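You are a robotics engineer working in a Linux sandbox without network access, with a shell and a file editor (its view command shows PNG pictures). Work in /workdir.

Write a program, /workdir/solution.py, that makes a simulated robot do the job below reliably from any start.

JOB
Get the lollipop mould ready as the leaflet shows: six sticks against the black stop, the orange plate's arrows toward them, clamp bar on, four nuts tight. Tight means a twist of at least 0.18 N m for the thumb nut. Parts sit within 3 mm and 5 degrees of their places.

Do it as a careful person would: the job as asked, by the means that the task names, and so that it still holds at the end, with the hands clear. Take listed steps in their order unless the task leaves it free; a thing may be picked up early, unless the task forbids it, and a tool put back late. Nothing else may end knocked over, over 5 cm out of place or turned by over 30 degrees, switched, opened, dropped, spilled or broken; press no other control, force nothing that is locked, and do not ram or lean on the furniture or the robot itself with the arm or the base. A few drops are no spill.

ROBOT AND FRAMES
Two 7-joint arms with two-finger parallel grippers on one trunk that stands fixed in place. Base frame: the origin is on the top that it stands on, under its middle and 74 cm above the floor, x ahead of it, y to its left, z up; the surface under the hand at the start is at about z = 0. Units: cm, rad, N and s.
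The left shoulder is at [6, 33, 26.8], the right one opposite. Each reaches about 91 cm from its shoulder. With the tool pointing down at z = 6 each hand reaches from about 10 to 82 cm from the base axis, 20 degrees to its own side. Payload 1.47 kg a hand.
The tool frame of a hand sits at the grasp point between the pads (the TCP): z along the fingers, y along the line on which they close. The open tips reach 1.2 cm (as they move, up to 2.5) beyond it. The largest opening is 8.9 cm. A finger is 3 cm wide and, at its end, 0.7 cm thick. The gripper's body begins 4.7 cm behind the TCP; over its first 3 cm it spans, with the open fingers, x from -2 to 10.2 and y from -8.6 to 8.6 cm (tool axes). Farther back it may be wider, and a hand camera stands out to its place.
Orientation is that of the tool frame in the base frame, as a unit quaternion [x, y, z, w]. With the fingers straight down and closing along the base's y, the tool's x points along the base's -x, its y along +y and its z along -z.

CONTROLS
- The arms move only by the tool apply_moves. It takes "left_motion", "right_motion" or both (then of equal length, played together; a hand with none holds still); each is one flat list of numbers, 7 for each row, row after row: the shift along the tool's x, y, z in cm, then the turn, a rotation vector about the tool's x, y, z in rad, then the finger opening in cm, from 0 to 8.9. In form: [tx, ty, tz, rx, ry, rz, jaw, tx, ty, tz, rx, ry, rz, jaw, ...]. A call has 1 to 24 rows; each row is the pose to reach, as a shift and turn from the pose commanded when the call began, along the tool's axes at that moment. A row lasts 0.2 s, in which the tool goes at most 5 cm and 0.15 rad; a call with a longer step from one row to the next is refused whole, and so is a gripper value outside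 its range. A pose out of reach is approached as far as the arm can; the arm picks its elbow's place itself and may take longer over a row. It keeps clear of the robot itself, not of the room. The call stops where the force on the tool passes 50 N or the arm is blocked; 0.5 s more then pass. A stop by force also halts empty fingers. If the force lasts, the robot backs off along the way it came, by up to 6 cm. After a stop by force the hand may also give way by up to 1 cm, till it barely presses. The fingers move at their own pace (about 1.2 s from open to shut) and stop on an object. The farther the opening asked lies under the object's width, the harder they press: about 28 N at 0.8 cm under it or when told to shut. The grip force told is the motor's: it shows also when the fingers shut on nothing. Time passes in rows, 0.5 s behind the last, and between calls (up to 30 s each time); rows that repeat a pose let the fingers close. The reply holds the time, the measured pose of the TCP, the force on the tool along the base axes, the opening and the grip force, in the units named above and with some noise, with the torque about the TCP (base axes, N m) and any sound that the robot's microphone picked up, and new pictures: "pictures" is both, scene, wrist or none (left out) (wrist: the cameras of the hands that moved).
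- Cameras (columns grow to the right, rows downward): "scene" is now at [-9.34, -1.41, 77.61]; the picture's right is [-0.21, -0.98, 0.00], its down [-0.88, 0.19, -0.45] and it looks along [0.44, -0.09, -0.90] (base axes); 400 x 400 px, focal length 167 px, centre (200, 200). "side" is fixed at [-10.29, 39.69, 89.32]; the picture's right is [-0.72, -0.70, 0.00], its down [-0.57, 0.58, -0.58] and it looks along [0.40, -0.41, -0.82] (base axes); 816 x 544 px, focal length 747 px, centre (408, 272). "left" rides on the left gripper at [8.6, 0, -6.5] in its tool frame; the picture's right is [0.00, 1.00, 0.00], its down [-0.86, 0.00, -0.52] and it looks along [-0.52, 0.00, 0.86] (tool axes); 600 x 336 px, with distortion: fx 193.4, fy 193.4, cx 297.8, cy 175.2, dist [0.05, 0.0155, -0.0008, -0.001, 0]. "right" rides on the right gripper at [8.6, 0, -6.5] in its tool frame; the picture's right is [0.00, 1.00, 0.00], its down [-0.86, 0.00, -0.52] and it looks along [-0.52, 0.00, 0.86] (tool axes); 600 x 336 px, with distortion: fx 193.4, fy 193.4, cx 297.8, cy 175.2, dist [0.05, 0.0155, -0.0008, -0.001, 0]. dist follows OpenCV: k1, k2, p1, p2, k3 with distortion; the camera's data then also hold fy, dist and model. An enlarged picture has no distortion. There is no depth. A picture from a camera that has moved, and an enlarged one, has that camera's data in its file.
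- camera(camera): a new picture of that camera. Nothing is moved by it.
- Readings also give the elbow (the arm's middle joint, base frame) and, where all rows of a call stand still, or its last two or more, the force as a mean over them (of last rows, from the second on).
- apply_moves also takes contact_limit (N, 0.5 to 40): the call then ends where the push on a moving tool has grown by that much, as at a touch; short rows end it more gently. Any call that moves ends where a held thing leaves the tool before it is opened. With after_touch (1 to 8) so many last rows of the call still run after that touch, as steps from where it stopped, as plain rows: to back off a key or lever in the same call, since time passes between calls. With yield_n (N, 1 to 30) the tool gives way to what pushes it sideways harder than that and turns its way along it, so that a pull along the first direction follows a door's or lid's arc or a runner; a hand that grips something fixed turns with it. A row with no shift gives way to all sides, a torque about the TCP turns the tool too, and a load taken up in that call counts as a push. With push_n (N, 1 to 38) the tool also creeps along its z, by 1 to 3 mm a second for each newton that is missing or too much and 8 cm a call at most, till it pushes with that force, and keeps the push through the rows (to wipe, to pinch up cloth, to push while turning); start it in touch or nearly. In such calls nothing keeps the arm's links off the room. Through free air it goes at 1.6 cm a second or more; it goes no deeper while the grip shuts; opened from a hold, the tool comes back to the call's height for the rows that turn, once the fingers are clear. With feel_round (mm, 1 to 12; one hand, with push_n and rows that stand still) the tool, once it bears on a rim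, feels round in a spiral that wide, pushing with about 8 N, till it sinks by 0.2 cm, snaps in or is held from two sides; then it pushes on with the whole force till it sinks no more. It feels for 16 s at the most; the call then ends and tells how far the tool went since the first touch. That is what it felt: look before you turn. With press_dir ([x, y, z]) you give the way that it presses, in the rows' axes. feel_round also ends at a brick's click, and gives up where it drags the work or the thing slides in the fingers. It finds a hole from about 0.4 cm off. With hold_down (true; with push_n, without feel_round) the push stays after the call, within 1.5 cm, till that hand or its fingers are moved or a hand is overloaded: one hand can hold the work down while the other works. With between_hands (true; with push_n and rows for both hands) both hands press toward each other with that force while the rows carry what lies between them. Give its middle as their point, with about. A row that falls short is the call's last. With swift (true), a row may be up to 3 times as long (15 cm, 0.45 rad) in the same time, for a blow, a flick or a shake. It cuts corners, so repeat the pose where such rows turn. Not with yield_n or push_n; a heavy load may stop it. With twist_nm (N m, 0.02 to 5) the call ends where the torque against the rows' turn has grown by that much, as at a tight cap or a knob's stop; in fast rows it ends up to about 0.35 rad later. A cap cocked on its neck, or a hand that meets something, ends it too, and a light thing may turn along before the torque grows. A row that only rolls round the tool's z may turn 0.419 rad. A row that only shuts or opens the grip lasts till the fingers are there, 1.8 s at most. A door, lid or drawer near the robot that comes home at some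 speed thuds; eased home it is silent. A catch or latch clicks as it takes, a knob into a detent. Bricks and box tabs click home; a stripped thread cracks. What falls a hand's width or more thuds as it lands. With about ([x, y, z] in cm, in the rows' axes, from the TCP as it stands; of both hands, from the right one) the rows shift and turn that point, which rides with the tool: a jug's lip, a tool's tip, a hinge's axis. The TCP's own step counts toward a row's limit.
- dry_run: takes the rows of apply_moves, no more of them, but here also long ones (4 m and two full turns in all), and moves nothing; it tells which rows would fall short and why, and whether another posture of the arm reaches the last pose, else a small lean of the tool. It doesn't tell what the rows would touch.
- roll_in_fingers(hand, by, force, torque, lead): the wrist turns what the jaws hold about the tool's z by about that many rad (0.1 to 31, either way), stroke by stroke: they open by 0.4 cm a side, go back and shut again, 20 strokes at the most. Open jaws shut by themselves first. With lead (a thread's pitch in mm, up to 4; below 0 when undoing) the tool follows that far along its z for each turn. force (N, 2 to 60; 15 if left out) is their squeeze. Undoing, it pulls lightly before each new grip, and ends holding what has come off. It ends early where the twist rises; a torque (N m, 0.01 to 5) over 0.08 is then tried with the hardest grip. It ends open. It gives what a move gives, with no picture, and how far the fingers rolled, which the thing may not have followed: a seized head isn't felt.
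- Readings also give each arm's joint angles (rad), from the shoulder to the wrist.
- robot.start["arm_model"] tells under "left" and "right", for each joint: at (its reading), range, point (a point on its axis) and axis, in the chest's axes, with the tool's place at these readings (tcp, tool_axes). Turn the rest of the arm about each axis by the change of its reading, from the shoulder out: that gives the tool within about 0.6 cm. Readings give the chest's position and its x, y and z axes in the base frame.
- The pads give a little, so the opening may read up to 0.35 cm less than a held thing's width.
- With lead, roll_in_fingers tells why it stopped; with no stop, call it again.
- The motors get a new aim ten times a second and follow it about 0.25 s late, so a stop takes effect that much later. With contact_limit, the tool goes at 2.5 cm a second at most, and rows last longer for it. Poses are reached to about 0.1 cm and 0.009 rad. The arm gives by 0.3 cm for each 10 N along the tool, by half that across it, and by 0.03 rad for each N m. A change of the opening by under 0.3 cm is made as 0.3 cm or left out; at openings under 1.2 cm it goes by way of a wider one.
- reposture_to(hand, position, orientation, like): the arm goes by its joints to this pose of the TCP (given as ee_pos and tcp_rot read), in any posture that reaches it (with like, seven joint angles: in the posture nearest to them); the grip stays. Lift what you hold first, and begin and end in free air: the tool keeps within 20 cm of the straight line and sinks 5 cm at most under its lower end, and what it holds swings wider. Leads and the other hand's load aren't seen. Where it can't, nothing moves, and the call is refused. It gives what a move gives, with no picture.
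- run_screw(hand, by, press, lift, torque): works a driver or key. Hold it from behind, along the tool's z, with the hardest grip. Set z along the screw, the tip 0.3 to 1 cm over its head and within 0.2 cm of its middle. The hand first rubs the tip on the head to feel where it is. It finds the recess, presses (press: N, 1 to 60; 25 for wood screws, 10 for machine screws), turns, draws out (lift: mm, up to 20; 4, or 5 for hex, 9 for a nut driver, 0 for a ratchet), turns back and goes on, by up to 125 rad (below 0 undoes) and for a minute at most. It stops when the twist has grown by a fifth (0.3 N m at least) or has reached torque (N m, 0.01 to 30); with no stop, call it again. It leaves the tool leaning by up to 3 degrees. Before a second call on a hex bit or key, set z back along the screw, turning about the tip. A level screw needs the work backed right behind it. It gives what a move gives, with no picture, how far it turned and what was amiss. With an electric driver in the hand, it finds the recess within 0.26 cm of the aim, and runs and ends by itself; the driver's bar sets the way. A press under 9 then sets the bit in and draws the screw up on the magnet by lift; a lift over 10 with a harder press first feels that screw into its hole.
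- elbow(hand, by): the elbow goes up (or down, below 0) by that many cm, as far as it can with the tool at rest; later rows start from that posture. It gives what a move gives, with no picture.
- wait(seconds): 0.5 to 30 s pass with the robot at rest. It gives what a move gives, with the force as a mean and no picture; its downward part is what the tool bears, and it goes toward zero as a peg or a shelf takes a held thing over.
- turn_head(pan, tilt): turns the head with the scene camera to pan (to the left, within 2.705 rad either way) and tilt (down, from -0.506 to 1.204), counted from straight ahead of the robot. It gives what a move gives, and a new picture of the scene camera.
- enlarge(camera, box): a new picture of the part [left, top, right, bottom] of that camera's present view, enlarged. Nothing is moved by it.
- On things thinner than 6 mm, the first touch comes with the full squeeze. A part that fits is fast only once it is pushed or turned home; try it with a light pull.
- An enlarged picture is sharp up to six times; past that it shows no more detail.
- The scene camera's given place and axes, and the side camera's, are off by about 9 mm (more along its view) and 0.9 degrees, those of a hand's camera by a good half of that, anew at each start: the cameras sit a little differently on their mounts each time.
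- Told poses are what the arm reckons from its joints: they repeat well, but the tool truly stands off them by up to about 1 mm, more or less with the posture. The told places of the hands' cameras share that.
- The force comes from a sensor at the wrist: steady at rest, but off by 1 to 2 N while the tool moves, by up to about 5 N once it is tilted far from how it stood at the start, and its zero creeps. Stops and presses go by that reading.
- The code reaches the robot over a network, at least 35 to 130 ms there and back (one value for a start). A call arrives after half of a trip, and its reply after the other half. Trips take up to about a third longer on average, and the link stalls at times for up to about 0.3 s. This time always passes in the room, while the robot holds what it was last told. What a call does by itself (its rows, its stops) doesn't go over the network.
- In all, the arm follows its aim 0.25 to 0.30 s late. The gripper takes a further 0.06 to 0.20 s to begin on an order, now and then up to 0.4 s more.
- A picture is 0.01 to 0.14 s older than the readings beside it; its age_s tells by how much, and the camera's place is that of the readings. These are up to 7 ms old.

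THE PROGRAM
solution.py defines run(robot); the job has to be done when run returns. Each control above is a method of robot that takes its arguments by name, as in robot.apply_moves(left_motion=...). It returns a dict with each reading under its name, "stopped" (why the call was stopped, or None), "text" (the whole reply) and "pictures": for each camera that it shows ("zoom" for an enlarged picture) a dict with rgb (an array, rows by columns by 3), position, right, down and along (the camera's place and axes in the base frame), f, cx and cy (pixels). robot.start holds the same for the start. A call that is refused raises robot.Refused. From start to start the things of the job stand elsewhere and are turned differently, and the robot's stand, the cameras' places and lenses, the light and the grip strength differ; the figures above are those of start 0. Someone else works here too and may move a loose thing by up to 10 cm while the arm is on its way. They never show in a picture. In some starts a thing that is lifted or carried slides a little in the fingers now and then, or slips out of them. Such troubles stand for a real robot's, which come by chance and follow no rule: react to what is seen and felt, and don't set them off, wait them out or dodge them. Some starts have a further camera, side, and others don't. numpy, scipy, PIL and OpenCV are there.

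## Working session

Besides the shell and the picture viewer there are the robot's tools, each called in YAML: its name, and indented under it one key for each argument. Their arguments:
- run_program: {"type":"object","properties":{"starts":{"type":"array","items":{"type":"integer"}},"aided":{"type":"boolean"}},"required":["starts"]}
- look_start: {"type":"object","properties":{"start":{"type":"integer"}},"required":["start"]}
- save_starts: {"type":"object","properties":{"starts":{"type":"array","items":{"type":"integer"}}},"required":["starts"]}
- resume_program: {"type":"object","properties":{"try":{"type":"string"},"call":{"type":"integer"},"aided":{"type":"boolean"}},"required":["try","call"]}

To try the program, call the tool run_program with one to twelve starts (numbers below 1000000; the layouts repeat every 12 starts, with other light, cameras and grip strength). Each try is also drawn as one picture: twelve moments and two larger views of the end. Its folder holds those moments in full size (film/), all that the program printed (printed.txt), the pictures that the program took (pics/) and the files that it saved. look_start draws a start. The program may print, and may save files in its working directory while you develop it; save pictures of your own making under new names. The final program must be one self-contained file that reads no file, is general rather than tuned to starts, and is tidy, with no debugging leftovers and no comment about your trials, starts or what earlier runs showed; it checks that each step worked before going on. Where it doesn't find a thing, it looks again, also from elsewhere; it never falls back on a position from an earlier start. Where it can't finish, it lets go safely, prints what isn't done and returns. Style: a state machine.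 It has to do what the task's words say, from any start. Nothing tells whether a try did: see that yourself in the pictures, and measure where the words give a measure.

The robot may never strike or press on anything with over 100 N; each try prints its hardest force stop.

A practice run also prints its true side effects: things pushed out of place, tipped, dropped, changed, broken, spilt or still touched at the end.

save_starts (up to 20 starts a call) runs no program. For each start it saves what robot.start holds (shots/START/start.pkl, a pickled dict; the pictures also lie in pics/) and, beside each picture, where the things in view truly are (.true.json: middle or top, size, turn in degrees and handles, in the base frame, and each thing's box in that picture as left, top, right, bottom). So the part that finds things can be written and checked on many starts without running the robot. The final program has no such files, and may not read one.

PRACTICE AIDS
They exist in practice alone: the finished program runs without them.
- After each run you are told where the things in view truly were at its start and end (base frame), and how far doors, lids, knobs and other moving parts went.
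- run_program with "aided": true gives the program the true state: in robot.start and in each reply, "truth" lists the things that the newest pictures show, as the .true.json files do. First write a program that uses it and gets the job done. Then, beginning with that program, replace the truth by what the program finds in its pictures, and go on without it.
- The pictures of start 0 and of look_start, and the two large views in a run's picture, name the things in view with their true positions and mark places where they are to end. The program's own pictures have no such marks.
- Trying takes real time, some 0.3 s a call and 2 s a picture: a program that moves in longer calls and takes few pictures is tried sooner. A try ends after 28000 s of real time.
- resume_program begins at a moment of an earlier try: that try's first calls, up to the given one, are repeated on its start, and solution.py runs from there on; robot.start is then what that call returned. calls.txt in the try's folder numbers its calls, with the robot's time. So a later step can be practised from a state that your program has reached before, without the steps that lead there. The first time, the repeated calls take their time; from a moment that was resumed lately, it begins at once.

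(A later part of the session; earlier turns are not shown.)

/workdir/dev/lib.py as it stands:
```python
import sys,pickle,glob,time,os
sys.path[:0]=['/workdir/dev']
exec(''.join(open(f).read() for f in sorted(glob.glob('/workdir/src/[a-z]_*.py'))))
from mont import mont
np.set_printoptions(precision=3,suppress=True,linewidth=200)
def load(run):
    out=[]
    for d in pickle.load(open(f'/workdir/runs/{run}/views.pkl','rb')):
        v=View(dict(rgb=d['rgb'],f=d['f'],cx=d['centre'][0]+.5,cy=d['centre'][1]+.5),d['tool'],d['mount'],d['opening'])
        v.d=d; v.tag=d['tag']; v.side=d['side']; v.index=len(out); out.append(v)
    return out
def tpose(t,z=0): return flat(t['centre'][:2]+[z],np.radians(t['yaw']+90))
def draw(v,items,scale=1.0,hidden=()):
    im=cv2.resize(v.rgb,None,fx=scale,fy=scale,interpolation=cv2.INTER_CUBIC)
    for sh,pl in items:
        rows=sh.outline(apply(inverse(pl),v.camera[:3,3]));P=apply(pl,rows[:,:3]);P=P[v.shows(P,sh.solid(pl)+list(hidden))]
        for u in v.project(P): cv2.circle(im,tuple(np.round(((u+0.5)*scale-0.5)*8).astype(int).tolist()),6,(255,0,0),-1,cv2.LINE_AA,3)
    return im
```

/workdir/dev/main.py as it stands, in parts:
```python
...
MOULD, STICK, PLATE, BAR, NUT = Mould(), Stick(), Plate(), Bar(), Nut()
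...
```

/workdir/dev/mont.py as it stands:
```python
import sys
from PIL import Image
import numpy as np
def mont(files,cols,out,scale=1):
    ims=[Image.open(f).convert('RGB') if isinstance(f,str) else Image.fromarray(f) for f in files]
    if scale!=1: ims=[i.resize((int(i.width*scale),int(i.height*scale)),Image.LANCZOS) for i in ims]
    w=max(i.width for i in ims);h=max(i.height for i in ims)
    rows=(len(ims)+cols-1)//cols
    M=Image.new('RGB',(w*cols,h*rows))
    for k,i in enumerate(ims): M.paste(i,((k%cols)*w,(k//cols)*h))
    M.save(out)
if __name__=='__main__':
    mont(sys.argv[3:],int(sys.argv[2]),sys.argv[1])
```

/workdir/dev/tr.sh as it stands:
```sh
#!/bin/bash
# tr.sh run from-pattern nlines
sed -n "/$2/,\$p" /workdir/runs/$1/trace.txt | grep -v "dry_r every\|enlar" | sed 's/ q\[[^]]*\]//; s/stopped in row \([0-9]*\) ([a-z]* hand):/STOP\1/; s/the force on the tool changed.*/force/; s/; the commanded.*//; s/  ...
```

```bash
cd /workdir && for s in 31 34; do grep -h "# mount" runs/014_start$s/trace.txt; dev/tr.sh 014_start$s "orange plate:approach" 52 | grep -v "^==" | cut -c1-150; done
```

```text
   # mount [-0.23 -0.34  0.32] [ 4.54 10.24 -4.08] [24.89, -10.11, 0.02] y7.4 p0.000 r-0.002
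   # mount [-0.25  0.02 -0.32] [ 6.7  -0.09  4.47] [25.1, -9.91, -0.01] y7.6 p-0.002 r-0.002
229 266.6 R1 [24.0,-36.07,26.95] y-28.4 l0.40 w6.78 g0.0 F[0.0,-0.4,0.3] T[0.04,-0.02,-0.01] 
230 270.6 repos R0 [28.65,-45.67,12.0] y113.8 l0.00 w6.78 g0.1 F[-0.1,0.1,0.3] T[-0.02,-0.02,0.01] 
233 272.7 R2 [33.25,-43.6,11.96] y114.0 l0.00 w6.78 g0.1 F[-0.4,-0.2,0.4] T[0.03,-0.07,0.0] 
   # fit orange plate [48, 49] sup 0.92 [28.71, -45.67, 1.38] y24.2 d [0.1, -0.1, -1.5, 0.0, 0.0, 0.5]
   # fit orange plate [48, 49] sup 0.94 [28.7, -45.68, 1.35] y24.1 p0.003 r-0.005 d [-0.0, -0.2, -1.8, 2.7, 5.0, 0.1]
   # true ([0.07, -0.07, 0.02], -66.0)
236 275.2 R3 [28.77,-45.7,5.19] y114.2 l-0.00 w6.78 g0.1 F[-0.2,0.1,0.3] T[-0.02,-0.06,0.01] 
237 276.9 R5 [28.77,-45.65,3.86] y114.2 l-0.00 w6.78 g0.1 F[-0.4,-0.1,0.5] T[0.01,-0.07,0.0] 
238 278.3 R1 [28.76,-45.66,3.87] y114.2 l-0.00 w5.6 g24.9 F[-1.0,-0.2,1.2] T[0.04,0.01,-0.01] 
239 279.3 R2 [28.73,-45.69,8.58] y114.2 l-0.00 w5.6 g24.5 F[-0.1,0.0,-1.2] T[0.0,-0.03,0.01] 
240 280.1 R1 [28.71,-45.67,12.05] y114.2 l-0.00 w5.6 g24.1 F[0.1,-0.4,-0.8] T[0.05,-0.01,0.01] 
241 283.1 repos R0 [35.87,-8.47,11.94] y97.7 l0.00 w5.6 g24.5 F[-0.1,-0.1,-1.3] T[0.02,-0.02,0.01] 
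242 284.1 R1 [35.9,-8.55,8.59] y97.5 l-0.00 w5.6 g24.5 F[-0.4,0.0,-1.1] T[0.02,-0.06,0.01] 
   # fit assembly [50] sup 0.79 [25.11, -9.93, -0.02] y7.5 p-0.001 r-0.001 d [0.1, -0.2, -0.1, -0.7, 0.7, -1.8]
   # fit assembly [50] sup 0.79 [25.11, -9.93, -0.02] y7.5 p-0.001 r-0.001 d [0.1, -0.2, -0.1, -0.8, 0.8, -1.8]
   # grip [-0.01, -0.0, 2.49] true ([0.3, 0.13, 2.45], -83.0)
   # fit orange plate [51] sup 0.94 [35.89, -8.62, 6.15] y7.4 p0.005 r-0.003 d [-1.2, -2.4, -0.1, -0.0, -0.0, -3.3]
   # part in tool [0.21, 0.12, 2.5] y90.2 true ([0.29, 0.12, 2.45], -83.0)
246 286.7 R3 [29.07,-9.17,7.14] y97.5 l-0.01 w5.6 g24.9 F[0.0,0.0,-0.5] T[0.01,-0.01,0.02] 
247 288.6 R15 [29.09,-9.19,6.31] y97.5 l-0.00 w5.6 g24.7 F[0.0,0.2,-1.3] T[-0.04,0.0,0.0] STOP6 force
   # TROUBLE lower it came to rest 18 mm too high
248 289.4 R1 [29.04,-9.13,8.59] y97.5 l-0.01 w5.6 g24.7 F[-0.2,-0.4,-1.0] T[0.06,-0.02,0.0] 
250 290.6 R2 [36.06,-8.25,8.51] y97.5 l0.00 w5.6 g24.9 F[-0.2,-0.2,-1.4] T[0.04,-0.03,0.02] 
   # fit assembly [52] sup 0.78 [25.12, -9.95, 0.02] y7.4 p-0.001 r-0.000 d [0.1, -0.1, 0.4, -0.7, 0.2, -0.3]
   # fit assembly [52] sup 0.78 [25.12, -9.95, 0.02] y7.4 p-0.001 r-0.000 d [0.1, -0.1, 0.4, -0.7, 0.2, -0.3]
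   # grip [0.21, 0.12, 2.5] true ([0.3, 0.11, 2.54], -83.0)
   # fit orange plate [53] sup 0.95 [35.98, -8.31, 6.03] y7.4 p0.001 r-0.001 d [0.0, 0.1, -0.1, -0.0, -0.0, 0.1]
   # part in tool [0.21, 0.12, 2.51] y90.2 true ([0.3, 0.11, 2.54], -83.0)
254 293.3 R3 [29.07,-9.25,7.15] y97.5 l-0.00 w5.6 g24.6 F[0.2,-0.3,-1.1] T[0.05,0.03,0.02] 
255 295.8 R15 [29.04,-9.27,5.63] y97.5 l0.00 w5.6 g24.5 F[-0.4,-0.6,-0.8] T[0.06,-0.05,0.02] STOP10 force
   # TROUBLE lower it came to rest 11 mm too high
256 296.6 R1 [29.12,-9.22,8.61] y97.5 l-0.00 w5.6 g24.7 F[-0.3,-0.1,-0.9] T[0.02,-0.05,0.01] 
258 297.9 R2 [36.07,-8.26,8.54] y97.7 l-0.00 w5.6 g24.9 F[-0.4,0.1,-0.9] T[-0.03,-0.05,0.02] 
   # fit assembly [54] sup 0.81 [25.13, -9.93, -0.01] y7.4 p-0.000 r-0.001 d [0.1, 0.2, -0.3, -0.4, 0.8, -0.1]
   # fit assembly [54] sup 0.81 [25.13, -9.93, -0.01] y7.4 p-0.000 r-0.001 d [0.1, 0.2, -0.3, -0.4, 0.8, -0.1]
   # grip [0.21, 0.12, 2.51] true ([0.29, 0.12, 2.45], -82.0)
   # mount [-0.82 -0.36  1.  ] [ 0.41 -0.84 -0.94] [19.89, 14.61, -0.05] y-5.5 p-0.001 r-0.001
   # mount [ 0.2  -0.07  0.22] [-0.38  6.07  1.07] [19.84, 14.82, 0.04] y-5.6 p-0.001 r-0.000
230 278.8 R1 [24.01,-36.05,26.98] y-28.3 l0.40 w6.79 g0.1 F[0.2,-0.1,0.2] T[0.02,0.01,0.0] 
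231 285.5 repos R0 [22.03,-18.8,12.02] y89.6 l0.30 w6.79 g0.0 F[0.2,0.0,-0.2] T[-0.01,0.02,-0.01] 
234 287.8 R2 [27.01,-18.87,11.98] y89.3 l0.30 w6.79 g0.0 F[-0.5,-0.4,-0.1] T[0.04,-0.04,0.02] 
   # fit orange plate [46, 47] sup 0.91 [21.93, -18.9, 1.46] y-0.6 d [-0.6, 0.6, -1.2, -0.0, 0.0, 0.3]
   # fit orange plate [46, 47] sup 0.91 [21.93, -18.87, 1.48] y-0.5 p-0.005 r-0.004 d [-0.6, 0.9, -0.9, -4.6, 4.2, 0.8]
   # true ([0.17, 0.01, -0.06], -91.0)
237 290.4 R3 [21.95,-18.78,5.61] y89.2 l0.30 w6.79 g0.1 F[0.3,-0.2,-0.2] T[0.01,0.05,0.0] 
238 292.0 R5 [21.92,-18.76,4.18] y89.2 l0.30 w6.79 g0.1 F[-0.1,0.5,-0.1] T[-0.07,0.0,0.03] 
239 293.5 R1 [21.96,-18.71,4.32] y89.2 l0.30 w5.61 g25.2 F[-0.7,-0.9,3.4] T[0.0,-0.02,-0.03] 
240 294.5 R2 [21.88,-18.72,8.52] y89.2 l0.30 w5.61 g25.0 F[0.2,0.1,-1.6] T[-0.01,0.02,0.0] 
242 297.0 R9 [30.83,13.97,8.59] y84.4 l0.30 w5.61 g24.6 F[0.0,0.0,-1.3] T[0.01,-0.01,0.01] 
   # fit assembly [48] sup 0.83 [19.84, 14.86, 0.03] y-5.7 p-0.002 r-0.000 d [-0.0, 0.3, -0.1, -2.1, 0.4, -1.0]
   # fit assembly [48] sup 0.83 [19.84, 14.86, 0.03] y-5.7 p-0.002 r-0.000 d [-0.0, 0.3, -0.1, -2.1, 0.4, -1.0]
   # grip [-0.66, 0.0, 2.79] true ([-0.47, -0.07, 2.85], -95.0)
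   # fit orange plate [49] sup 0.91 [30.7, 13.8, 5.69] y-5.4 p0.001 r0.001 d [-0.4, -1.2, -0.1, 0.0, -0.0, 2.2]
   # part in tool [-0.55, 0.04, 2.82] y89.9 p-0.296 r-0.001 true ([-0.46, -0.07, 2.84], -95.0)
246 299.8 R3 [23.88,14.81,7.46] y84.2 l0.30 w5.61 g24.9 F[0.1,0.3,-1.6] T[-0.05,0.02,0.01] 
247 301.7 R15 [23.85,14.69,6.59] y84.2 l0.30 w5.61 g24.7 F[0.0,-2.9,-0.7] T[-0.04,0.01,-0.01] STOP7 force
   # TROUBLE lower it came to rest 17 mm too high
248 302.7 R1 [23.85,14.84,8.58] y84.2 l0.30 w5.61 g24.2 F[-0.1,0.0,-1.6] T[-0.01,-0.02,0.01] 
250 303.8 R2 [30.71,14.18,8.64] y84.2 l0.30 w5.61 g24.9 F[0.1,0.3,-1.7] T[-0.05,0.03,-0.01] 
   # fit assembly [50] sup 0.82 [19.84, 14.87, 0.03] y-5.7 p-0.002 r-0.000 d [-0.1, 0.2, -0.0, -1.8, 0.2, -0.2]
   # fit assembly [50] sup 0.82 [19.84, 14.87, 0.03] y-5.7 p-0.002 r-0.000 d [-0.1, 0.2, -0.0, -1.8, 0.2, -0.2]
   # grip [-0.55, 0.04, 2.82] true ([-0.43, -0.05, 2.87], -96.0)
   # fit orange plate [51] sup 0.83 [30.62, 14.03, 5.71] y-5.6 p-0.003 r0.001 d [-0.0, -0.0, -0.0, 0.0, -0.0, 1.4]
   # fit orange plate [51] sup 0.85 [30.63, 14.04, 5.68] y-5.6 p-0.005 r0.001 d [0.0, 0.1, -0.3, -2.0, -0.0, 0.6]
   # part in tool [-0.55, 0.05, 2.84] y89.8 p-0.295 r-0.001 true ([-0.43, -0.05, 2.88], -96.0)
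254 306.7 R3 [23.77,14.86,7.55] y83.9 l0.30 w5.61 g23.9 F[0.1,-0.1,-1.6] T[0.01,0.01,0.0] 
255 308.4 R15 [23.77,14.84,6.8] y83.9 l0.30 w5.61 g24.2 F[0.1,-0.3,0.3] T[-0.03,0.01,-0.01] STOP6 force
   # TROUBLE lower it came to rest 19 mm too high
256 309.4 R1 [23.83,14.93,8.61] y83.9 l0.30 w5.61 g24.6 F[0.2,-0.1,-1.5] T[0.01,0.03,-0.02] 
258 310.7 R2 [30.78,14.12,8.54] y83.9 l0.30 w5.61 g24.3 F[-0.3,0.1,-1.8] T[-0.03,-0.03,0.01] 
   # fit assembly [52] sup 0.81 [19.85, 14.88, 0.04] y-5.7 p-0.002 r-0.000 d [0.1, 0.1, 0.1, -1.6, 0.4, -0.3]
   # fit assembly [52] sup 0.81 [19.85, 14.88, 0.04] y-5.7 p-0.002 r-0.000 d [0.1, 0.1, 0.1, -1.6, 0.4, -0.3]
   # grip [-0.55, 0.05, 2.84] true ([-0.46, -0.11, 2.87], -96.0)
   # fit orange plate [53] sup 0.84 [30.67, 14.02, 5.7] y-6.0 p-0.004 r0.001 d [0.1, 0.1, -0.0, 0.0, -0.0, -1.1]
```

```bash
cd /workdir && for s in 24 27 31 34; do echo S$s; awk '/^==/{t=$2 $3; sub(/:.*/,"",t)} /# true|# grip|part in tool/{printf "%s %s\n",t,$0}' runs/014_start$s/trace.txt | sed 's/   # / /; s/ p-\?0.00[0-9] r-\?0.00[0-9]//; s/part in tool/in/; s/true //' | awk '{k=$1; $1=""; if(k!=l) printf "\n%s:",k; printf "%s;",$0; l=k}' | sed 's/, /,/g' | cut -c1-330; echo; done
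```

```text
S24

stick1: ([0.08,-0.03,-0.1],-80.0); grip [0.02,-0.0,1.9] ([0.11,-0.05,2.0],-91.0); ([0.02,-0.09,0.02],-91.0);
stick2: ([0.06,-0.11,-0.04],-80.0); grip [0.01,-0.0,1.95] ([0.17,-0.06,1.88],-92.0); ([0.04,-0.1,0.04],-91.0);
stick3: ([0.05,-0.08,0.02],-80.0); grip [0.04,0.0,1.96] ([0.11,-0.08,1.88],-91.0); ([-0.07,0.11,0.06],-91.0); grip [-0.0,-0.0,1.98] ([-0.25,0.21,1.88],-91.0); ([-0.03,0.1,0.04],-91.0);
stick4: ([0.09,-0.11,-0.01],-80.0); grip [-0.02,-0.0,1.93] ([0.18,-0.05,1.93],-92.0); ([0.05,-0.11,0.02],-91.0);
stick5: ([0.09,-0.04,-0.04],-80.0); grip [0.02,-0.0,1.96] ([-0.14,0.12,1.86],89.0); ([-0.03,0.08,0.08],89.0);
stick6: ([-0.04,0.12,0.0],-80.0); grip [-0.0,-0.0,1.91] ([-0.31,0.19,1.78],-91.0); ([-0.05,0.08,0.06],-91.0);
orangeplate: ([-0.1,0.09,0.02],-114.0); ([-0.15,0.08,0.02],-114.0); grip [-0.02,-0.0,2.43] ([-0.22,0.01,2.41],-91.0); in [-0.13,-0.11,2.43] y90.0 ([-0.32,0.01,2.41],-91.0); grip [-0.13,-0.11,2.43] ([-0.28,-0.02,2.45],-91.0); in [-0.14,-0.12,2.43] y90.0 ([-0.28,-0.02,2.45],-91.0); ([-0.12,0.09,0.02],-91.0);
clampbar: ([-0.13,0.05,-0.04],-114.0); grip [-1.13,0.0,2.91] ([-1.38,-0.03,2.86],-91.0); in [-1.29,-0.13,2.82] y90.0 p-0.479 r0.000 ([-1.29,-0.03,2.9],-91.0); grip [-1.29,-0.13,2.82] ([-1.36,-0.01,2.93],-91.0); in [-1.32,-0.13,2.8] y90.0 p-0.479 r0.000 ([-1.36,-0.01,2.93],-91.0); grip [-1.32,-0.13,2.8] ([-1.34,-0.0,2.92],-92.0);
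nut1: ([-0.1,-0.13,0.16],-81.0); grip [0.02,-0.0,2.75] ([0.09,0.18,2.66],-51.0); in [0.04,0.05,2.69] y90.0 ([-0.01,0.14,2.66],6.0); ([-0.01,0.05,0.1],10.0);
nut2: ([-0.17,-0.05,0.13],-116.0); grip [0.01,-0.0,2.81] ([-0.02,0.13,2.67],-131.0); grip [0.01,-0.0,2.81] ([-0.09,0.13,2.71],-72.0); in [-0.01,0.06,2.71] y90.0 ([-0.17,0.01,2.68],-14.0); grip [-0.01,0.06,2.71] ([-0.15,0.03,2.69],-12.0); in [-0.01,0.06,2.71] y90.0 ([-0.12,-0.02,2.72],46.0); ([0.09,0.09,0.08],46.0);

S27

stick1: ([-0.06,0.01,-0.02],-98.0); grip [-0.02,-0.0,1.91] ([-0.2,0.13,1.94],-92.0); ([0.03,0.03,0.02],-92.0);
stick2: ([-0.09,0.03,-0.04],-98.0); grip [0.05,-0.0,1.9] ([-0.12,0.07,1.9],-92.0); ([0.04,0.06,0.02],-92.0);
stick3: ([-0.1,0.04,0.02],-98.0); grip [0.01,-0.0,1.93] ([-0.17,0.1,1.82],-92.0); ([0.01,0.02,0.03],-92.0);
stick4: ([-0.01,-0.02,-0.02],-98.0); grip [-0.02,-0.0,1.95] ([0.02,0.0,1.94],-92.0); ([0.09,-0.1,0.06],-92.0);
stick5: ([0.11,-0.01,-0.07],-98.0); grip [0.07,-0.0,1.89] ([-0.06,0.12,1.97],88.0); ([0.04,0.01,0.03],88.0);
stick6: ([0.05,0.02,-0.05],-98.0); grip [0.02,0.0,1.95] ([-0.14,0.13,1.94],88.0); ([0.02,0.04,0.03],88.0);
orangeplate: ([0.03,0.09,-0.03],-82.0); grip [-0.03,-0.0,2.47] ([-0.18,-0.1,2.55],-92.0); in [-0.07,-0.1,2.48] y89.8 ([-0.18,-0.1,2.55],-92.0); ([0.01,0.12,-0.01],-92.0);
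clampbar: ([-0.04,0.12,-0.02],-82.0); grip [-4.16,0.0,2.77] ([-4.18,-0.06,2.86],88.0); in [-4.18,-0.12,2.77] y90.1 ([-4.18,-0.06,2.86],88.0); ([-0.09,0.05,-0.08],88.0);
nut1: ([-0.12,0.01,0.03],-98.0); grip [-0.02,-0.0,2.83] ([-0.08,0.08,2.85],-116.0); in [-0.07,0.05,2.84] y90.0 ([-0.21,0.07,2.89],-58.0); ([-0.07,0.01,-0.01],-65.0);
nut2: ([-0.08,-0.05,0.07],-101.0);

S31

stick1: ([-0.13,0.25,-0.06],-82.0); grip [-0.07,0.0,1.91] ([-0.35,0.05,1.85],-82.0); ([-0.12,0.34,-0.03],-83.0);
stick2: ([-0.16,0.18,-0.11],-82.0); grip [-0.02,-0.0,1.91] ([-0.29,0.04,1.98],-82.0); ([-0.15,0.26,-0.01],-82.0);
stick3: ([-0.2,0.19,-0.06],-82.0); grip [-0.01,-0.0,1.88] ([-0.27,-0.01,1.88],-82.0); ([-0.06,0.26,0.0],-82.0);
stick4: ([-0.14,0.21,-0.1],-82.0); grip [0.0,-0.0,1.94] ([-0.3,0.01,1.96],-82.0); ([-0.11,0.36,-0.02],-82.0);
stick5: ([-0.18,0.23,-0.04],-82.0); grip [0.0,-0.0,1.97] ([-0.21,-0.03,1.89],-82.0); ([-0.02,0.27,-0.03],-83.0);
stick6: ([-0.12,0.13,-0.06],-82.0); grip [0.06,-0.0,1.93] ([-0.15,0.01,1.91],-82.0); ([-0.08,0.17,0.01],-83.0);
orangeplate: ([0.07,-0.07,0.02],-66.0); grip [-0.01,-0.0,2.49] ([0.3,0.13,2.45],-83.0); in [0.21,0.12,2.5] y90.2 ([0.29,0.12,2.45],-83.0); grip [0.21,0.12,2.5] ([0.3,0.11,2.54],-83.0); in [0.21,0.12,2.51] y90.2 ([0.3,0.11,2.54],-83.0); grip [0.21,0.12,2.51] ([0.29,0.12,2.45],-82.0); in [0.2,0.12,2.52] y90.2 ([0.29,0.12,2.45],-82

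S34

stick1: ([0.13,-0.0,0.02],-94.0); grip [-0.07,-0.0,1.95] ([0.07,-0.35,1.84],-96.0); ([0.18,-0.08,0.04],-96.0);
stick2: ([0.15,-0.06,0.05],-94.0); grip [-0.01,-0.0,1.93] ([0.11,0.03,1.77],84.0); ([-0.18,-0.02,0.03],84.0);
stick3: ([0.1,0.0,0.01],-94.0); grip [0.0,0.0,1.91] ([0.23,-0.32,1.78],-95.0); ([0.1,-0.03,0.05],-96.0);
stick4: ([0.16,-0.04,0.05],-94.0); grip [-0.16,0.0,2.28] ([-0.07,0.03,2.2],85.0); ([-0.21,0.01,0.02],84.0);
stick5: ([0.11,0.02,-0.02],-94.0); grip [-0.19,0.0,2.37] ([-0.13,0.01,2.36],85.0); ([-0.13,0.01,0.03],84.0);
stick6: ([0.18,0.03,0.05],-94.0); grip [-0.1,0.0,2.3] ([0.05,-0.04,2.14],85.0); ([-0.15,0.03,0.04],84.0);
orangeplate: ([0.17,0.01,-0.06],-91.0); grip [-0.66,0.0,2.79] ([-0.47,-0.07,2.85],-95.0); in [-0.55,0.04,2.82] y89.9 p-0.296 r-0.001 ([-0.46,-0.07,2.84],-95.0); grip [-0.55,0.04,2.82] ([-0.43,-0.05,2.87],-96.0); in [-0.55,0.05,2.84] y89.8 p-0.295 r-0.001 ([-0.43,-0.05,2.88],-96.0); grip [-0.55,0.05,2.84] ([-0.46,-0.11,2.87],-96.
```

```bash
cd /workdir && dev/tr.sh 014_start24 "orange plate:pick" 150 | grep -v "^==\|# grip\|# true" | cut -c1-135 | awk 'NR<=84' | grep -v "fit assembly"; cd dev; cat > w8.py <<'E'
from lib import *
V=load('014_start24')
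ims=[v.rgb for v in V if v.tag.endswith('find_stud')][:2]
ims+=[draw(v,[(PLATE if 'plate' in v.tag else BAR,v.d['fits'][0]['place'])]) for v in V if v.tag.endswith('measure_grip')][1:3]
mont(ims,2,'m1.png')
E
python3 w8.py
```

```text
271 311.4 R3 [31.66,-43.68,5.17] y65.9 l-0.00 w6.8 g0.0 F[0.0,-0.1,0.3] T[0.01,0.02,0.02] 
272 313.0 R5 [31.66,-43.75,3.86] y65.8 l-0.00 w6.8 g0.0 F[0.2,-0.1,0.2] T[-0.01,0.05,0.02] 
273 314.2 R1 [31.67,-43.75,3.87] y65.8 l0.00 w5.61 g21.5 F[-0.6,-0.2,0.3] T[0.0,0.05,0.03] 
274 315.4 R2 [31.66,-43.73,8.67] y65.8 l0.00 w4.69 g0.1 F[0.0,-0.1,0.0] T[0.01,0.02,0.02] STOP2 the held thing left the tool
   # TROUBLE pick the right hand was stopped on its way
275 316.6 R1 [31.66,-43.73,8.66] y65.8 l0.00 w6.47 g0.0 F[0.0,-0.1,0.0] T[0.01,0.01,0.01] 
276 317.4 R1 [31.62,-43.72,12.02] y65.8 l0.00 w6.47 g0.0 F[0.2,-0.1,0.2] T[-0.01,0.03,0.02] 
277 318.8 R1 [31.64,-43.73,12.02] y65.8 l0.00 w8.88 g0.0 F[0.1,0.1,0.3] T[-0.03,0.04,0.02] 
278 324.0 repos R0 [30.05,-41.99,26.99] y-28.7 l0.40 w8.88 g0.1 F[0.1,0.1,0.1] T[-0.02,0.02,0.02] 
282 326.1 R2 [23.87,-36.0,27.02] y-28.7 l0.40 w8.88 g0.0 F[0.0,0.0,0.2] T[-0.01,0.01,0.01] 
   # found ['[31.42, -43.55, 1.44] y-24.5']
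285 329.0 R1 [23.91,-36.03,27.03] y-28.8 l0.40 w6.8 g0.1 F[0.1,0.3,0.1] T[-0.04,0.01,0.03] 
286 334.0 repos R0 [31.45,-43.6,12.02] y65.4 l-0.00 w6.8 g0.0 F[0.2,0.1,0.1] T[-0.01,0.04,0.02] 
289 336.1 R2 [35.95,-45.62,11.95] y65.5 l-0.01 w6.8 g0.0 F[0.2,0.4,0.1] T[-0.06,0.04,0.02] 
   # fit orange plate [59, 60] sup 0.95 [31.4, -43.54, 1.38] y-24.4 d [-0.3, 0.0, -0.6, 0.0, -0.0, 0.6]
   # fit orange plate [59, 60] sup 0.95 [31.39, -43.53, 1.36] y-24.5 p0.002 r0.000 d [-0.3, 0.0, -0.9, 2.4, -0.1, 0.0]
292 338.5 R3 [31.35,-43.55,5.16] y65.7 l0.00 w6.8 g0.0 F[-0.1,0.4,0.2] T[-0.06,-0.01,0.02] 
293 340.1 R5 [31.41,-43.56,3.82] y65.5 l0.00 w6.8 g0.0 F[0.2,0.2,0.2] T[-0.04,0.04,0.02] 
294 341.2 R1 [31.42,-43.57,3.81] y65.5 l0.00 w5.61 g21.5 F[-0.2,0.1,0.2] T[-0.04,0.06,-0.02] 
295 342.2 R2 [31.41,-43.56,8.55] y65.5 l0.00 w5.61 g21.2 F[0.2,0.1,-1.2] T[-0.03,0.04,0.02] 
297 344.7 R9 [29.43,-8.82,8.4] y88.5 l0.01 w5.61 g21.6 F[0.3,0.0,-1.0] T[0.01,0.06,0.01] 
   # fit orange plate [62] sup 0.95 [29.52, -8.99, 5.98] y-1.4 p-0.010 r-0.002 d [1.1, 1.1, 0.0, 0.0, -0.0, -0.3]
   # part in tool [-0.13, -0.11, 2.43] y90.0 true ([-0.32, 0.01, 2.41], -91.0)
301 347.2 R3 [22.36,-8.82,6.87] y88.5 l0.00 w5.61 g21.3 F[0.1,-0.2,-1.1] T[0.01,0.01,0.02] 
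302 349.2 R15 [22.36,-8.72,5.82] y88.5 l-0.00 w5.61 g20.8 F[0.7,1.0,-1.3] T[0.03,0.01,0.02] STOP7 force
   # TROUBLE lower it came to rest 14 mm too high
303 350.0 R1 [22.36,-8.81,8.66] y88.5 l-0.00 w5.61 g20.8 F[0.1,0.1,-1.3] T[-0.02,0.03,0.01] 
305 351.0 R2 [29.38,-9.06,8.63] y88.5 l0.01 w5.61 g21.1 F[0.1,0.2,-1.1] T[-0.03,0.01,0.02] 
   # fit orange plate [64] sup 0.96 [29.5, -9.14, 6.22] y-1.5 p-0.008 r-0.000 d [0.0, 0.1, -0.0, 0.0, -0.0, -0.3]
   # part in tool [-0.14, -0.12, 2.43] y90.0 true ([-0.28, -0.02, 2.45], -91.0)
309 353.6 R3 [22.37,-8.71,7.05] y88.5 l0.00 w5.61 g21.5 F[0.1,0.1,-1.0] T[-0.03,0.03,0.02] 
310 357.3 R15 [22.4,-8.69,4.43] y88.5 l0.01 w5.61 g21.3 F[0.2,0.2,0.2] T[-0.03,0.06,0.0] STOP15 force
311 358.3 R1 [22.4,-8.7,4.42] y88.5 l0.01 w6.47 g0.2 F[0.1,0.0,0.3] T[0.0,0.02,0.02] 
312 359.2 R2 [22.38,-8.73,12.01] y88.5 l0.00 w6.47 g0.0 F[0.3,0.0,0.2] T[0.0,0.05,0.02] 
315 361.3 R2 [17.42,-8.65,11.95] y88.5 l0.01 w6.47 g0.0 F[0.4,-0.1,0.2] T[0.01,0.06,0.02] 
   # fit orange plate [65, 66] sup 0.99 [22.49, -8.74, 2.01] y-1.5 d [-0.3, -0.5, 0.3, 0.0, -0.0, 0.7]
318 363.8 R1 [17.44,-8.62,11.96] y88.5 l0.01 w8.88 g0.0 F[0.2,0.0,0.2] T[0.01,0.04,0.02] 
319 370.0 repos R0 [30.03,-41.99,27.02] y-28.8 l0.40 w8.88 g0.1 F[0.2,0.2,0.2] T[-0.03,0.02,0.04] 
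323 372.3 R2 [23.92,-36.04,26.91] y-28.7 l0.40 w8.88 g0.1 F[0.4,-0.2,0.0] T[0.04,0.07,0.02] 
   # found ['[24.39, -40.43, 1.35] y-24.2']
326 375.4 R1 [23.96,-36.05,26.91] y-28.5 l0.40 w4.95 g0.0 F[0.4,-0.2,-0.1] T[0.04,0.08,0.03] 
327 381.9 repos R0 [24.58,-40.03,12.01] y65.7 l0.50 w4.95 g0.1 F[0.1,0.2,0.4] T[0.0,0.02,0.03] 
330 384.0 R2 [29.17,-42.08,11.98] y65.7 l0.50 w4.95 g0.0 F[0.0,0.2,0.3] T[0.0,0.01,0.03] 
   # fit clamp bar [69, 70] sup 0.82 [24.4, -40.4, 1.49] y-24.2 d [-0.0, 0.3, 1.4, 0.0, -0.0, -0.2]
   # fit clamp bar [69, 70] sup 0.81 [24.41, -40.45, 1.51] y-24.3 p0.008 r0.034 d [0.2, -0.1, 1.6, 8.4, -34.0, -2.2]
333 386.3 R3 [24.53,-40.02,5.75] y65.6 l0.50 w2.97 g0.1 F[0.5,0.5,0.3] T[-0.04,0.06,0.01] 
334 387.7 R4 [24.52,-40.01,4.61] y65.8 l0.50 w2.97 g0.1 F[0.1,0.2,0.6] T[0.01,0.01,0.03] 
335 389.1 R1 [24.54,-40.02,4.59] y65.6 l0.50 w1.82 g18.4 F[-0.2,0.1,0.4] T[-0.01,0.07,0.0] 
336 389.9 R1 [24.59,-39.99,8.6] y65.7 l0.50 w1.82 g18.6 F[0.2,-0.1,-0.8] T[0.02,0.03,0.01] 
338 393.3 R10 [14.7,-8.17,8.51] y88.6 l0.50 w1.82 g18.4 F[0.3,0.1,-1.0] T[0.0,0.06,0.0] 
   # fit clamp bar [72] sup 0.99 [14.8, -8.57, 5.43] y-1.4 p-0.006 r-0.002 d [1.3, 1.8, -0.0, 0.0, 0.0, 0.0]
   # part in tool [-1.29, -0.13, 2.82] y90.0 p-0.479 r0.000 true ([-1.29, -0.03, 2.9], -91.0)
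342 396.4 R2 [14.53,-8.31,7.63] y88.6 l0.50 w1.82 g18.3 F[-0.1,0.3,-0.7] T[-0.02,0.01,0.04] 
343 397.9 R14 [14.55,-8.32,7.08] y88.6 l0.50 w1.82 g19.2 F[0.1,0.0,0.8] T[0.0,0.06,0.01] STOP5 force
   # TROUBLE lower it came to rest 17 mm too high
344 398.7 R1 [14.53,-8.35,8.58] y88.5 l0.50 w1.82 g19.1 F[0.3,0.2,-0.8] T[-0.01,0.05,0.01] 
346 399.6 R1 [14.52,-8.37,8.54] y88.6 l0.50 w1.82 g18.5 F[0.3,0.0,-0.6] T[0.04,0.05,0.01] 
   # fit clamp bar [74] sup 0.92 [14.63, -8.68, 5.49] y-1.4 p0.002 r-0.000 d [-0.0, 0.3, -0.0, 0.0, 0.0, -0.2]
   # part in tool [-1.32, -0.13, 2.8] y90.0 p-0.479 r0.000 true ([-1.36, -0.01, 2.93], -91.0)
350 401.8 R2 [14.54,-8.34,7.69] y88.6 l0.50 w1.82 g19.2 F[0.1,0.0,-0.8] T[0.03,0.04,0.01] 
351 403.4 R13 [14.55,-8.29,7.11] y88.6 l0.50 w1.82 g18.9 F[0.0,0.0,0.6] T[-0.06,0.04,0.03] STOP5 force
   # TROUBLE lower it came to rest 17 mm too high
352 404.2 R1 [14.55,-8.38,8.54] y88.6 l0.50 w1.82 g18.8 F[-0.1,0.0,-1.0] T[-0.01,0.02,0.03] 
354 405.1 R1 [14.56,-8.34,8.55] y88.1 l0.50 w1.82 g18.5 F[0.0,0.0,-1.3] T[-0.02,0.02,0.02] 
   # fit clamp bar [76] sup 0.96 [14.63, -8.85, 5.47] y-1.9 p-0.006 r-0.002 d [0.0, -0.9, -0.0, 0.0, 0.0, 0.2]
   # part in tool [-1.24, -0.14, 2.84] y90.0 p-0.479 r-0.000 true ([-1.34, -0.0, 2.92], -92.0)
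358 407.4 R2 [14.6,-8.15,7.68] y88.1 l0.50 w1.82 g19.1 F[0.3,0.3,-0.8] T[-0.03,0.05,0.01] 
359 410.1 R14 [14.64,-8.1,5.95] y88.3 l0.50 w1.82 g18.4 F[0.7,1.4,-1.3] T[0.04,-0.01,0.02] STOP11 force
360 411.3 R1 [14.62,-8.21,5.94] y88.3 l0.50 w2.38 g0.0 F[0.0,0.2,0.3] T[0.0,0.01,0.02] 
361 412.3 R2 [14.52,-8.17,12.0] y88.3 l0.50 w2.38 g0.0 F[0.0,0.5,0.0] T[-0.05,0.02,0.02] 
364 414.4 R2 [19.61,-8.3,11.98] y88.1 l0.50 w2.38 g0.1 F[0.0,0.3,0.2] T[-0.04,0.02,0.02] 
   # fit clamp bar [77, 78] sup 0.85 [14.72, -8.57, 2.29] y-1.5 d [0.3, -0.2, 0.2, 0.0, 0.0, 0.2]
   # fit clamp bar [77, 78] sup 0.85 [14.68, -8.62, 2.28] y-1.5 p0.006 r-0.057 d [-0.1, -0.7, 0.1, 6.0, 56.7, 0.1]
367 418.2 repos R0 [38.47,-29.57,24.83] y117.8 l-0.00 w2.38 g0.0 F[0.2,0.2,0.1] T[-0.03,0.04,0.02] 
```

View /workdir/dev/m1.png

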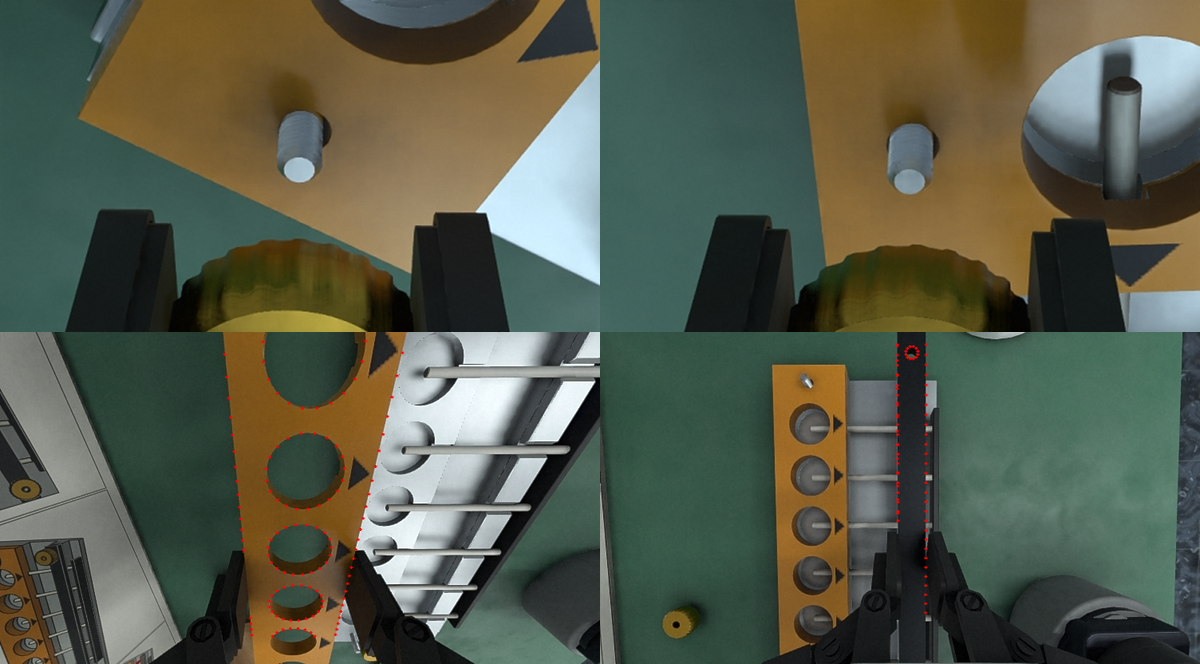

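```bash
cd /workdir; wc -l src/*.py; cat src/a_geometry.py src/b_kinematics.py
```

```text
   97 src/a_geometry.py
   98 src/b_kinematics.py
  322 src/c_vision.py
  143 src/d_parts.py
  272 src/e_arm.py
  106 src/f_driver.py
  378 src/g_job.py
 1416 total
"""Gets the lollipop mould ready: six sticks, the orange plate, the clamp bar, four tight nuts.

Lengths are in cm and angles in rad.  A pose is a 4 x 4 matrix in the robot's base frame.
"""
import cv2
import numpy as np
from scipy.ndimage import gaussian_filter1d, map_coordinates, maximum_filter1d
from scipy.optimize import least_squares
from scipy.spatial.transform import Rotation


class Trouble(Exception):
    """A step did not work out."""


# ------------------------------------------------------------------------------------ geometry

def pose(place=(0, 0, 0), turn=(0, 0, 0)):
    matrix = np.eye(4)
    matrix[:3, :3] = cv2.Rodrigues(np.array(turn, float))[0]
    matrix[:3, 3] = place
    return matrix


def flat(place, yaw):
    return pose(place, (0, 0, yaw))


def shifted(matrix, by):
    return pose(by) @ matrix


def raised(matrix, by):
    return shifted(matrix, (0, 0, by))


def inverse(matrix):
    return np.linalg.inv(matrix)


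def apply(matrix, points):
    return np.asarray(points, float) @ matrix[:3, :3].T + matrix[:3, 3]


def turn_of(matrix):
    return Rotation.from_matrix(matrix[..., :3, :3]).as_rotvec()


def yaw_of(matrix):
    """The heading of a pose, taken from its y axis."""
    return np.arctan2(-matrix[0, 1], matrix[1, 1])


def level(matrix):
    return flat(matrix[:3, 3], yaw_of(matrix))


def spun(matrix, yaw):
    return matrix @ flat((0, 0, 0), yaw)


def gap(a, b):
    return np.linalg.norm(a[:3, 3] - b[:3, 3])


def angle_between(a, b):
    return np.linalg.norm(turn_of(inverse(a) @ b))


def between(a, b, share):
    change = inverse(a) @ b
    return a @ pose(share * change[:3, 3], share * turn_of(change))


def wrap(angle):
    return (angle + np.pi) % (2 * np.pi) - np.pi


def unit(vectors):
    return vectors / (np.linalg.norm(vectors, axis=-1, keepdims=True) + 1e-12)


def downward(place, yaw, lean=0.0):
    """A tool pose with the fingers down, leaning about the line on which they close."""
    return flat(place, yaw) @ pose(turn=(0, np.pi + lean, 0))


def lean_of(tool):
    upright = inverse(level(tool)) @ tool
    return np.arctan2(-upright[0, 2], -upright[2, 2])


def segment_distance(points, a, b):
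    along = b - a
    share = np.sum((points - a) * along, -1) / np.sum(along * along, -1)
    return np.linalg.norm(points - a - np.clip(share, 0, 1)[..., None] * along, axis=-1)

# ---------------------------------------------------------------------------------- kinematics

# Balls (x, y, z, radius in the tool frame) that cover the hand, its camera and the wrist.
HAND_BALLS = np.array([[8.6, 0, -7.4, 2.9], [5, 0, -12, 2.5], [0, 3.5, -5, 3], [0, -3.5, -5, 3],
                       [0, 2, -9, 3.8], [0, -2, -9, 3.8], [0, 0, -14, 4.2], [0, 0, -19, 4.2],
                       [0, 0, -25, 4.8]])
CAMERA_FOOT = np.array([9.9, 0, -5.7, 1])
NEAR_ZONE = 40.0        # Tall things stand farther out than this, and farther than the work.
MAST = [((0, 0, 0), (0, 0, 8), 6.0), ((0, 0, 10), (-11, 0, 78), 3.5)]


class Chain:
    """The joints of one arm; every method takes many postures at once."""

    def __init__(self, model, chest):
        self.zero = np.array(model["at"])
        self.axes = unit(np.array(model["axis"]))
        self.points = np.array(model["point"]) + chest
        self.tool = pose(np.array(model["tcp"]) + chest,
                         turn_of(np.array(model["tool_axes"]).T))
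        self.low, self.high = np.array(model["range"]).T
        self.shoulder = self.points[0]
        self.sense = self.axes[0, 2]

    def forward(self, q):
        """The joints' axes, points on them, and the tool's pose."""
        frame = np.tile(np.eye(4), (len(q), 1, 1))
        step = frame.copy()
        axes, points = [], []
        for axis, point, angle in zip(self.axes, self.points, (q - self.zero).T):
            axes.append(frame[:, :3, :3] @ axis)
            points.append(frame[:, :3, :3] @ point + frame[:, :3, 3])
            step[:, :3, :3] = Rotation.from_rotvec(angle[:, None] * axis).as_matrix()
            step[:, :3, 3] = point - step[:, :3, :3] @ point
            frame = frame @ step
        return np.stack(axes, 1), np.stack(points, 1), frame @ self.tool

    def solve(self, goals, q, rounds=30):
        """Postures near q that put the tool at the goals, and which of them really do."""
        for _ in range(rounds):
            axes, points, tools = self.forward(q)
            error = np.c_[(goals - tools)[:, :3, 3] / 30,
                          turn_of(goals[:, :3, :3] @ tools[:, :3, :3].transpose(0, 2, 1))]
            levers = np.cross(axes, tools[:, None, :3, 3] - points) / 30
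            columns = np.concatenate([levers, axes], -1)
            ease = 0.5 * (np.clip(q, self.low + 0.3, self.high - 0.3) - q)
            wanted = error - np.einsum("nji,nj->ni", columns, ease)
            gram = columns.transpose(0, 2, 1) @ columns + 1e-4 * np.eye(6)
            change = ease + (columns @ np.linalg.solve(gram, wanted[..., None]))[..., 0]
            q = q + change / np.maximum(1, np.abs(change).max(1, keepdims=True) / 0.4)
        return q, np.linalg.norm(error, axis=1) < 0.005

    def bearing(self, place):
        return np.arctan2(place[1] - self.shoulder[1], place[0] - self.shoulder[0])

    def seed(self, goal, swing):
        """A rough posture for the goal, with the elbow swung to one side."""
        bearing = self.bearing(goal[:3, 3])
        roll = wrap(np.pi - self.sense * (yaw_of(goal) - bearing))
        return [self.sense * bearing - swing, -0.3, swing, 2.3, 0, 1.0, roll]

    def trunk(self, axes):
        """Capsules (end, end, radius) for the column and for the motor beside the shoulder."""
        return [(self.shoulder * (1, 1, 0), self.shoulder, 5.0),
                (self.shoulder, self.shoulder + 8 * self.sense * axes[..., 1:2, :], 5.5)]

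    def links(self, q):
        """Capsules that cover the arm in one posture."""
        axes, points, tools = self.forward(q[None])
        shoulder, elbow, wrist = points[0, [0, 3, 4]]
        return self.trunk(axes[0]) + [(shoulder, elbow, 6.0), (elbow, wrist, 6.0),
                                      (wrist, tools[0, :3, 3], 8.0)]

    def clearance(self, q, capsules, load, ends=None):
        """How far hand, load and forearm stay from the capsules, their trunk and the back row.

        The back row is taken to leave room round the tool, or else round the ends of its way.
        """
        axes, points, tools = self.forward(q)
        own = np.vstack([HAND_BALLS, *load])
        hand = np.einsum("nij,kj->nki", tools[:, :3, :3], own[:, :3]) + tools[:, None, :3, 3]
        elbow, wrist = points[:, 3:4], points[:, 4:5]
        balls = np.concatenate([hand, wrist, (elbow + wrist) / 2, elbow], 1)
        radii = np.r_[own[:, 3], 5.0, 6.0, 7.0]
        gaps = [segment_distance(balls, np.array(a, float), np.array(b, float)) - radius - radii
                for a, b, radius in capsules]
        for a, b, radius in self.trunk(axes) + [(self.shoulder, points[:, 2:3], 5.0)]:
            gaps.append(segment_distance(balls[:, :-2], a, b) - radius - radii[:-2])
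        limit = NEAR_ZONE
        for end in [tools[:, None, :3, 3]] if ends is None else ends:
            aside = np.maximum(np.abs(balls[..., 1] - end[..., 1]) - 15, 0)
            limit = np.maximum(limit, end[..., 0] + 5 - 0.5 * aside)
        limit = np.where(np.abs(balls[..., 1]) > 40, limit + 8, limit) + 0.45 * balls[..., 2]
        return np.concatenate(gaps + [limit - balls[..., 0] - radii], 1).min(1)

    def slack(self, q):
        return np.minimum(q - self.low, self.high - q).min(1)
```

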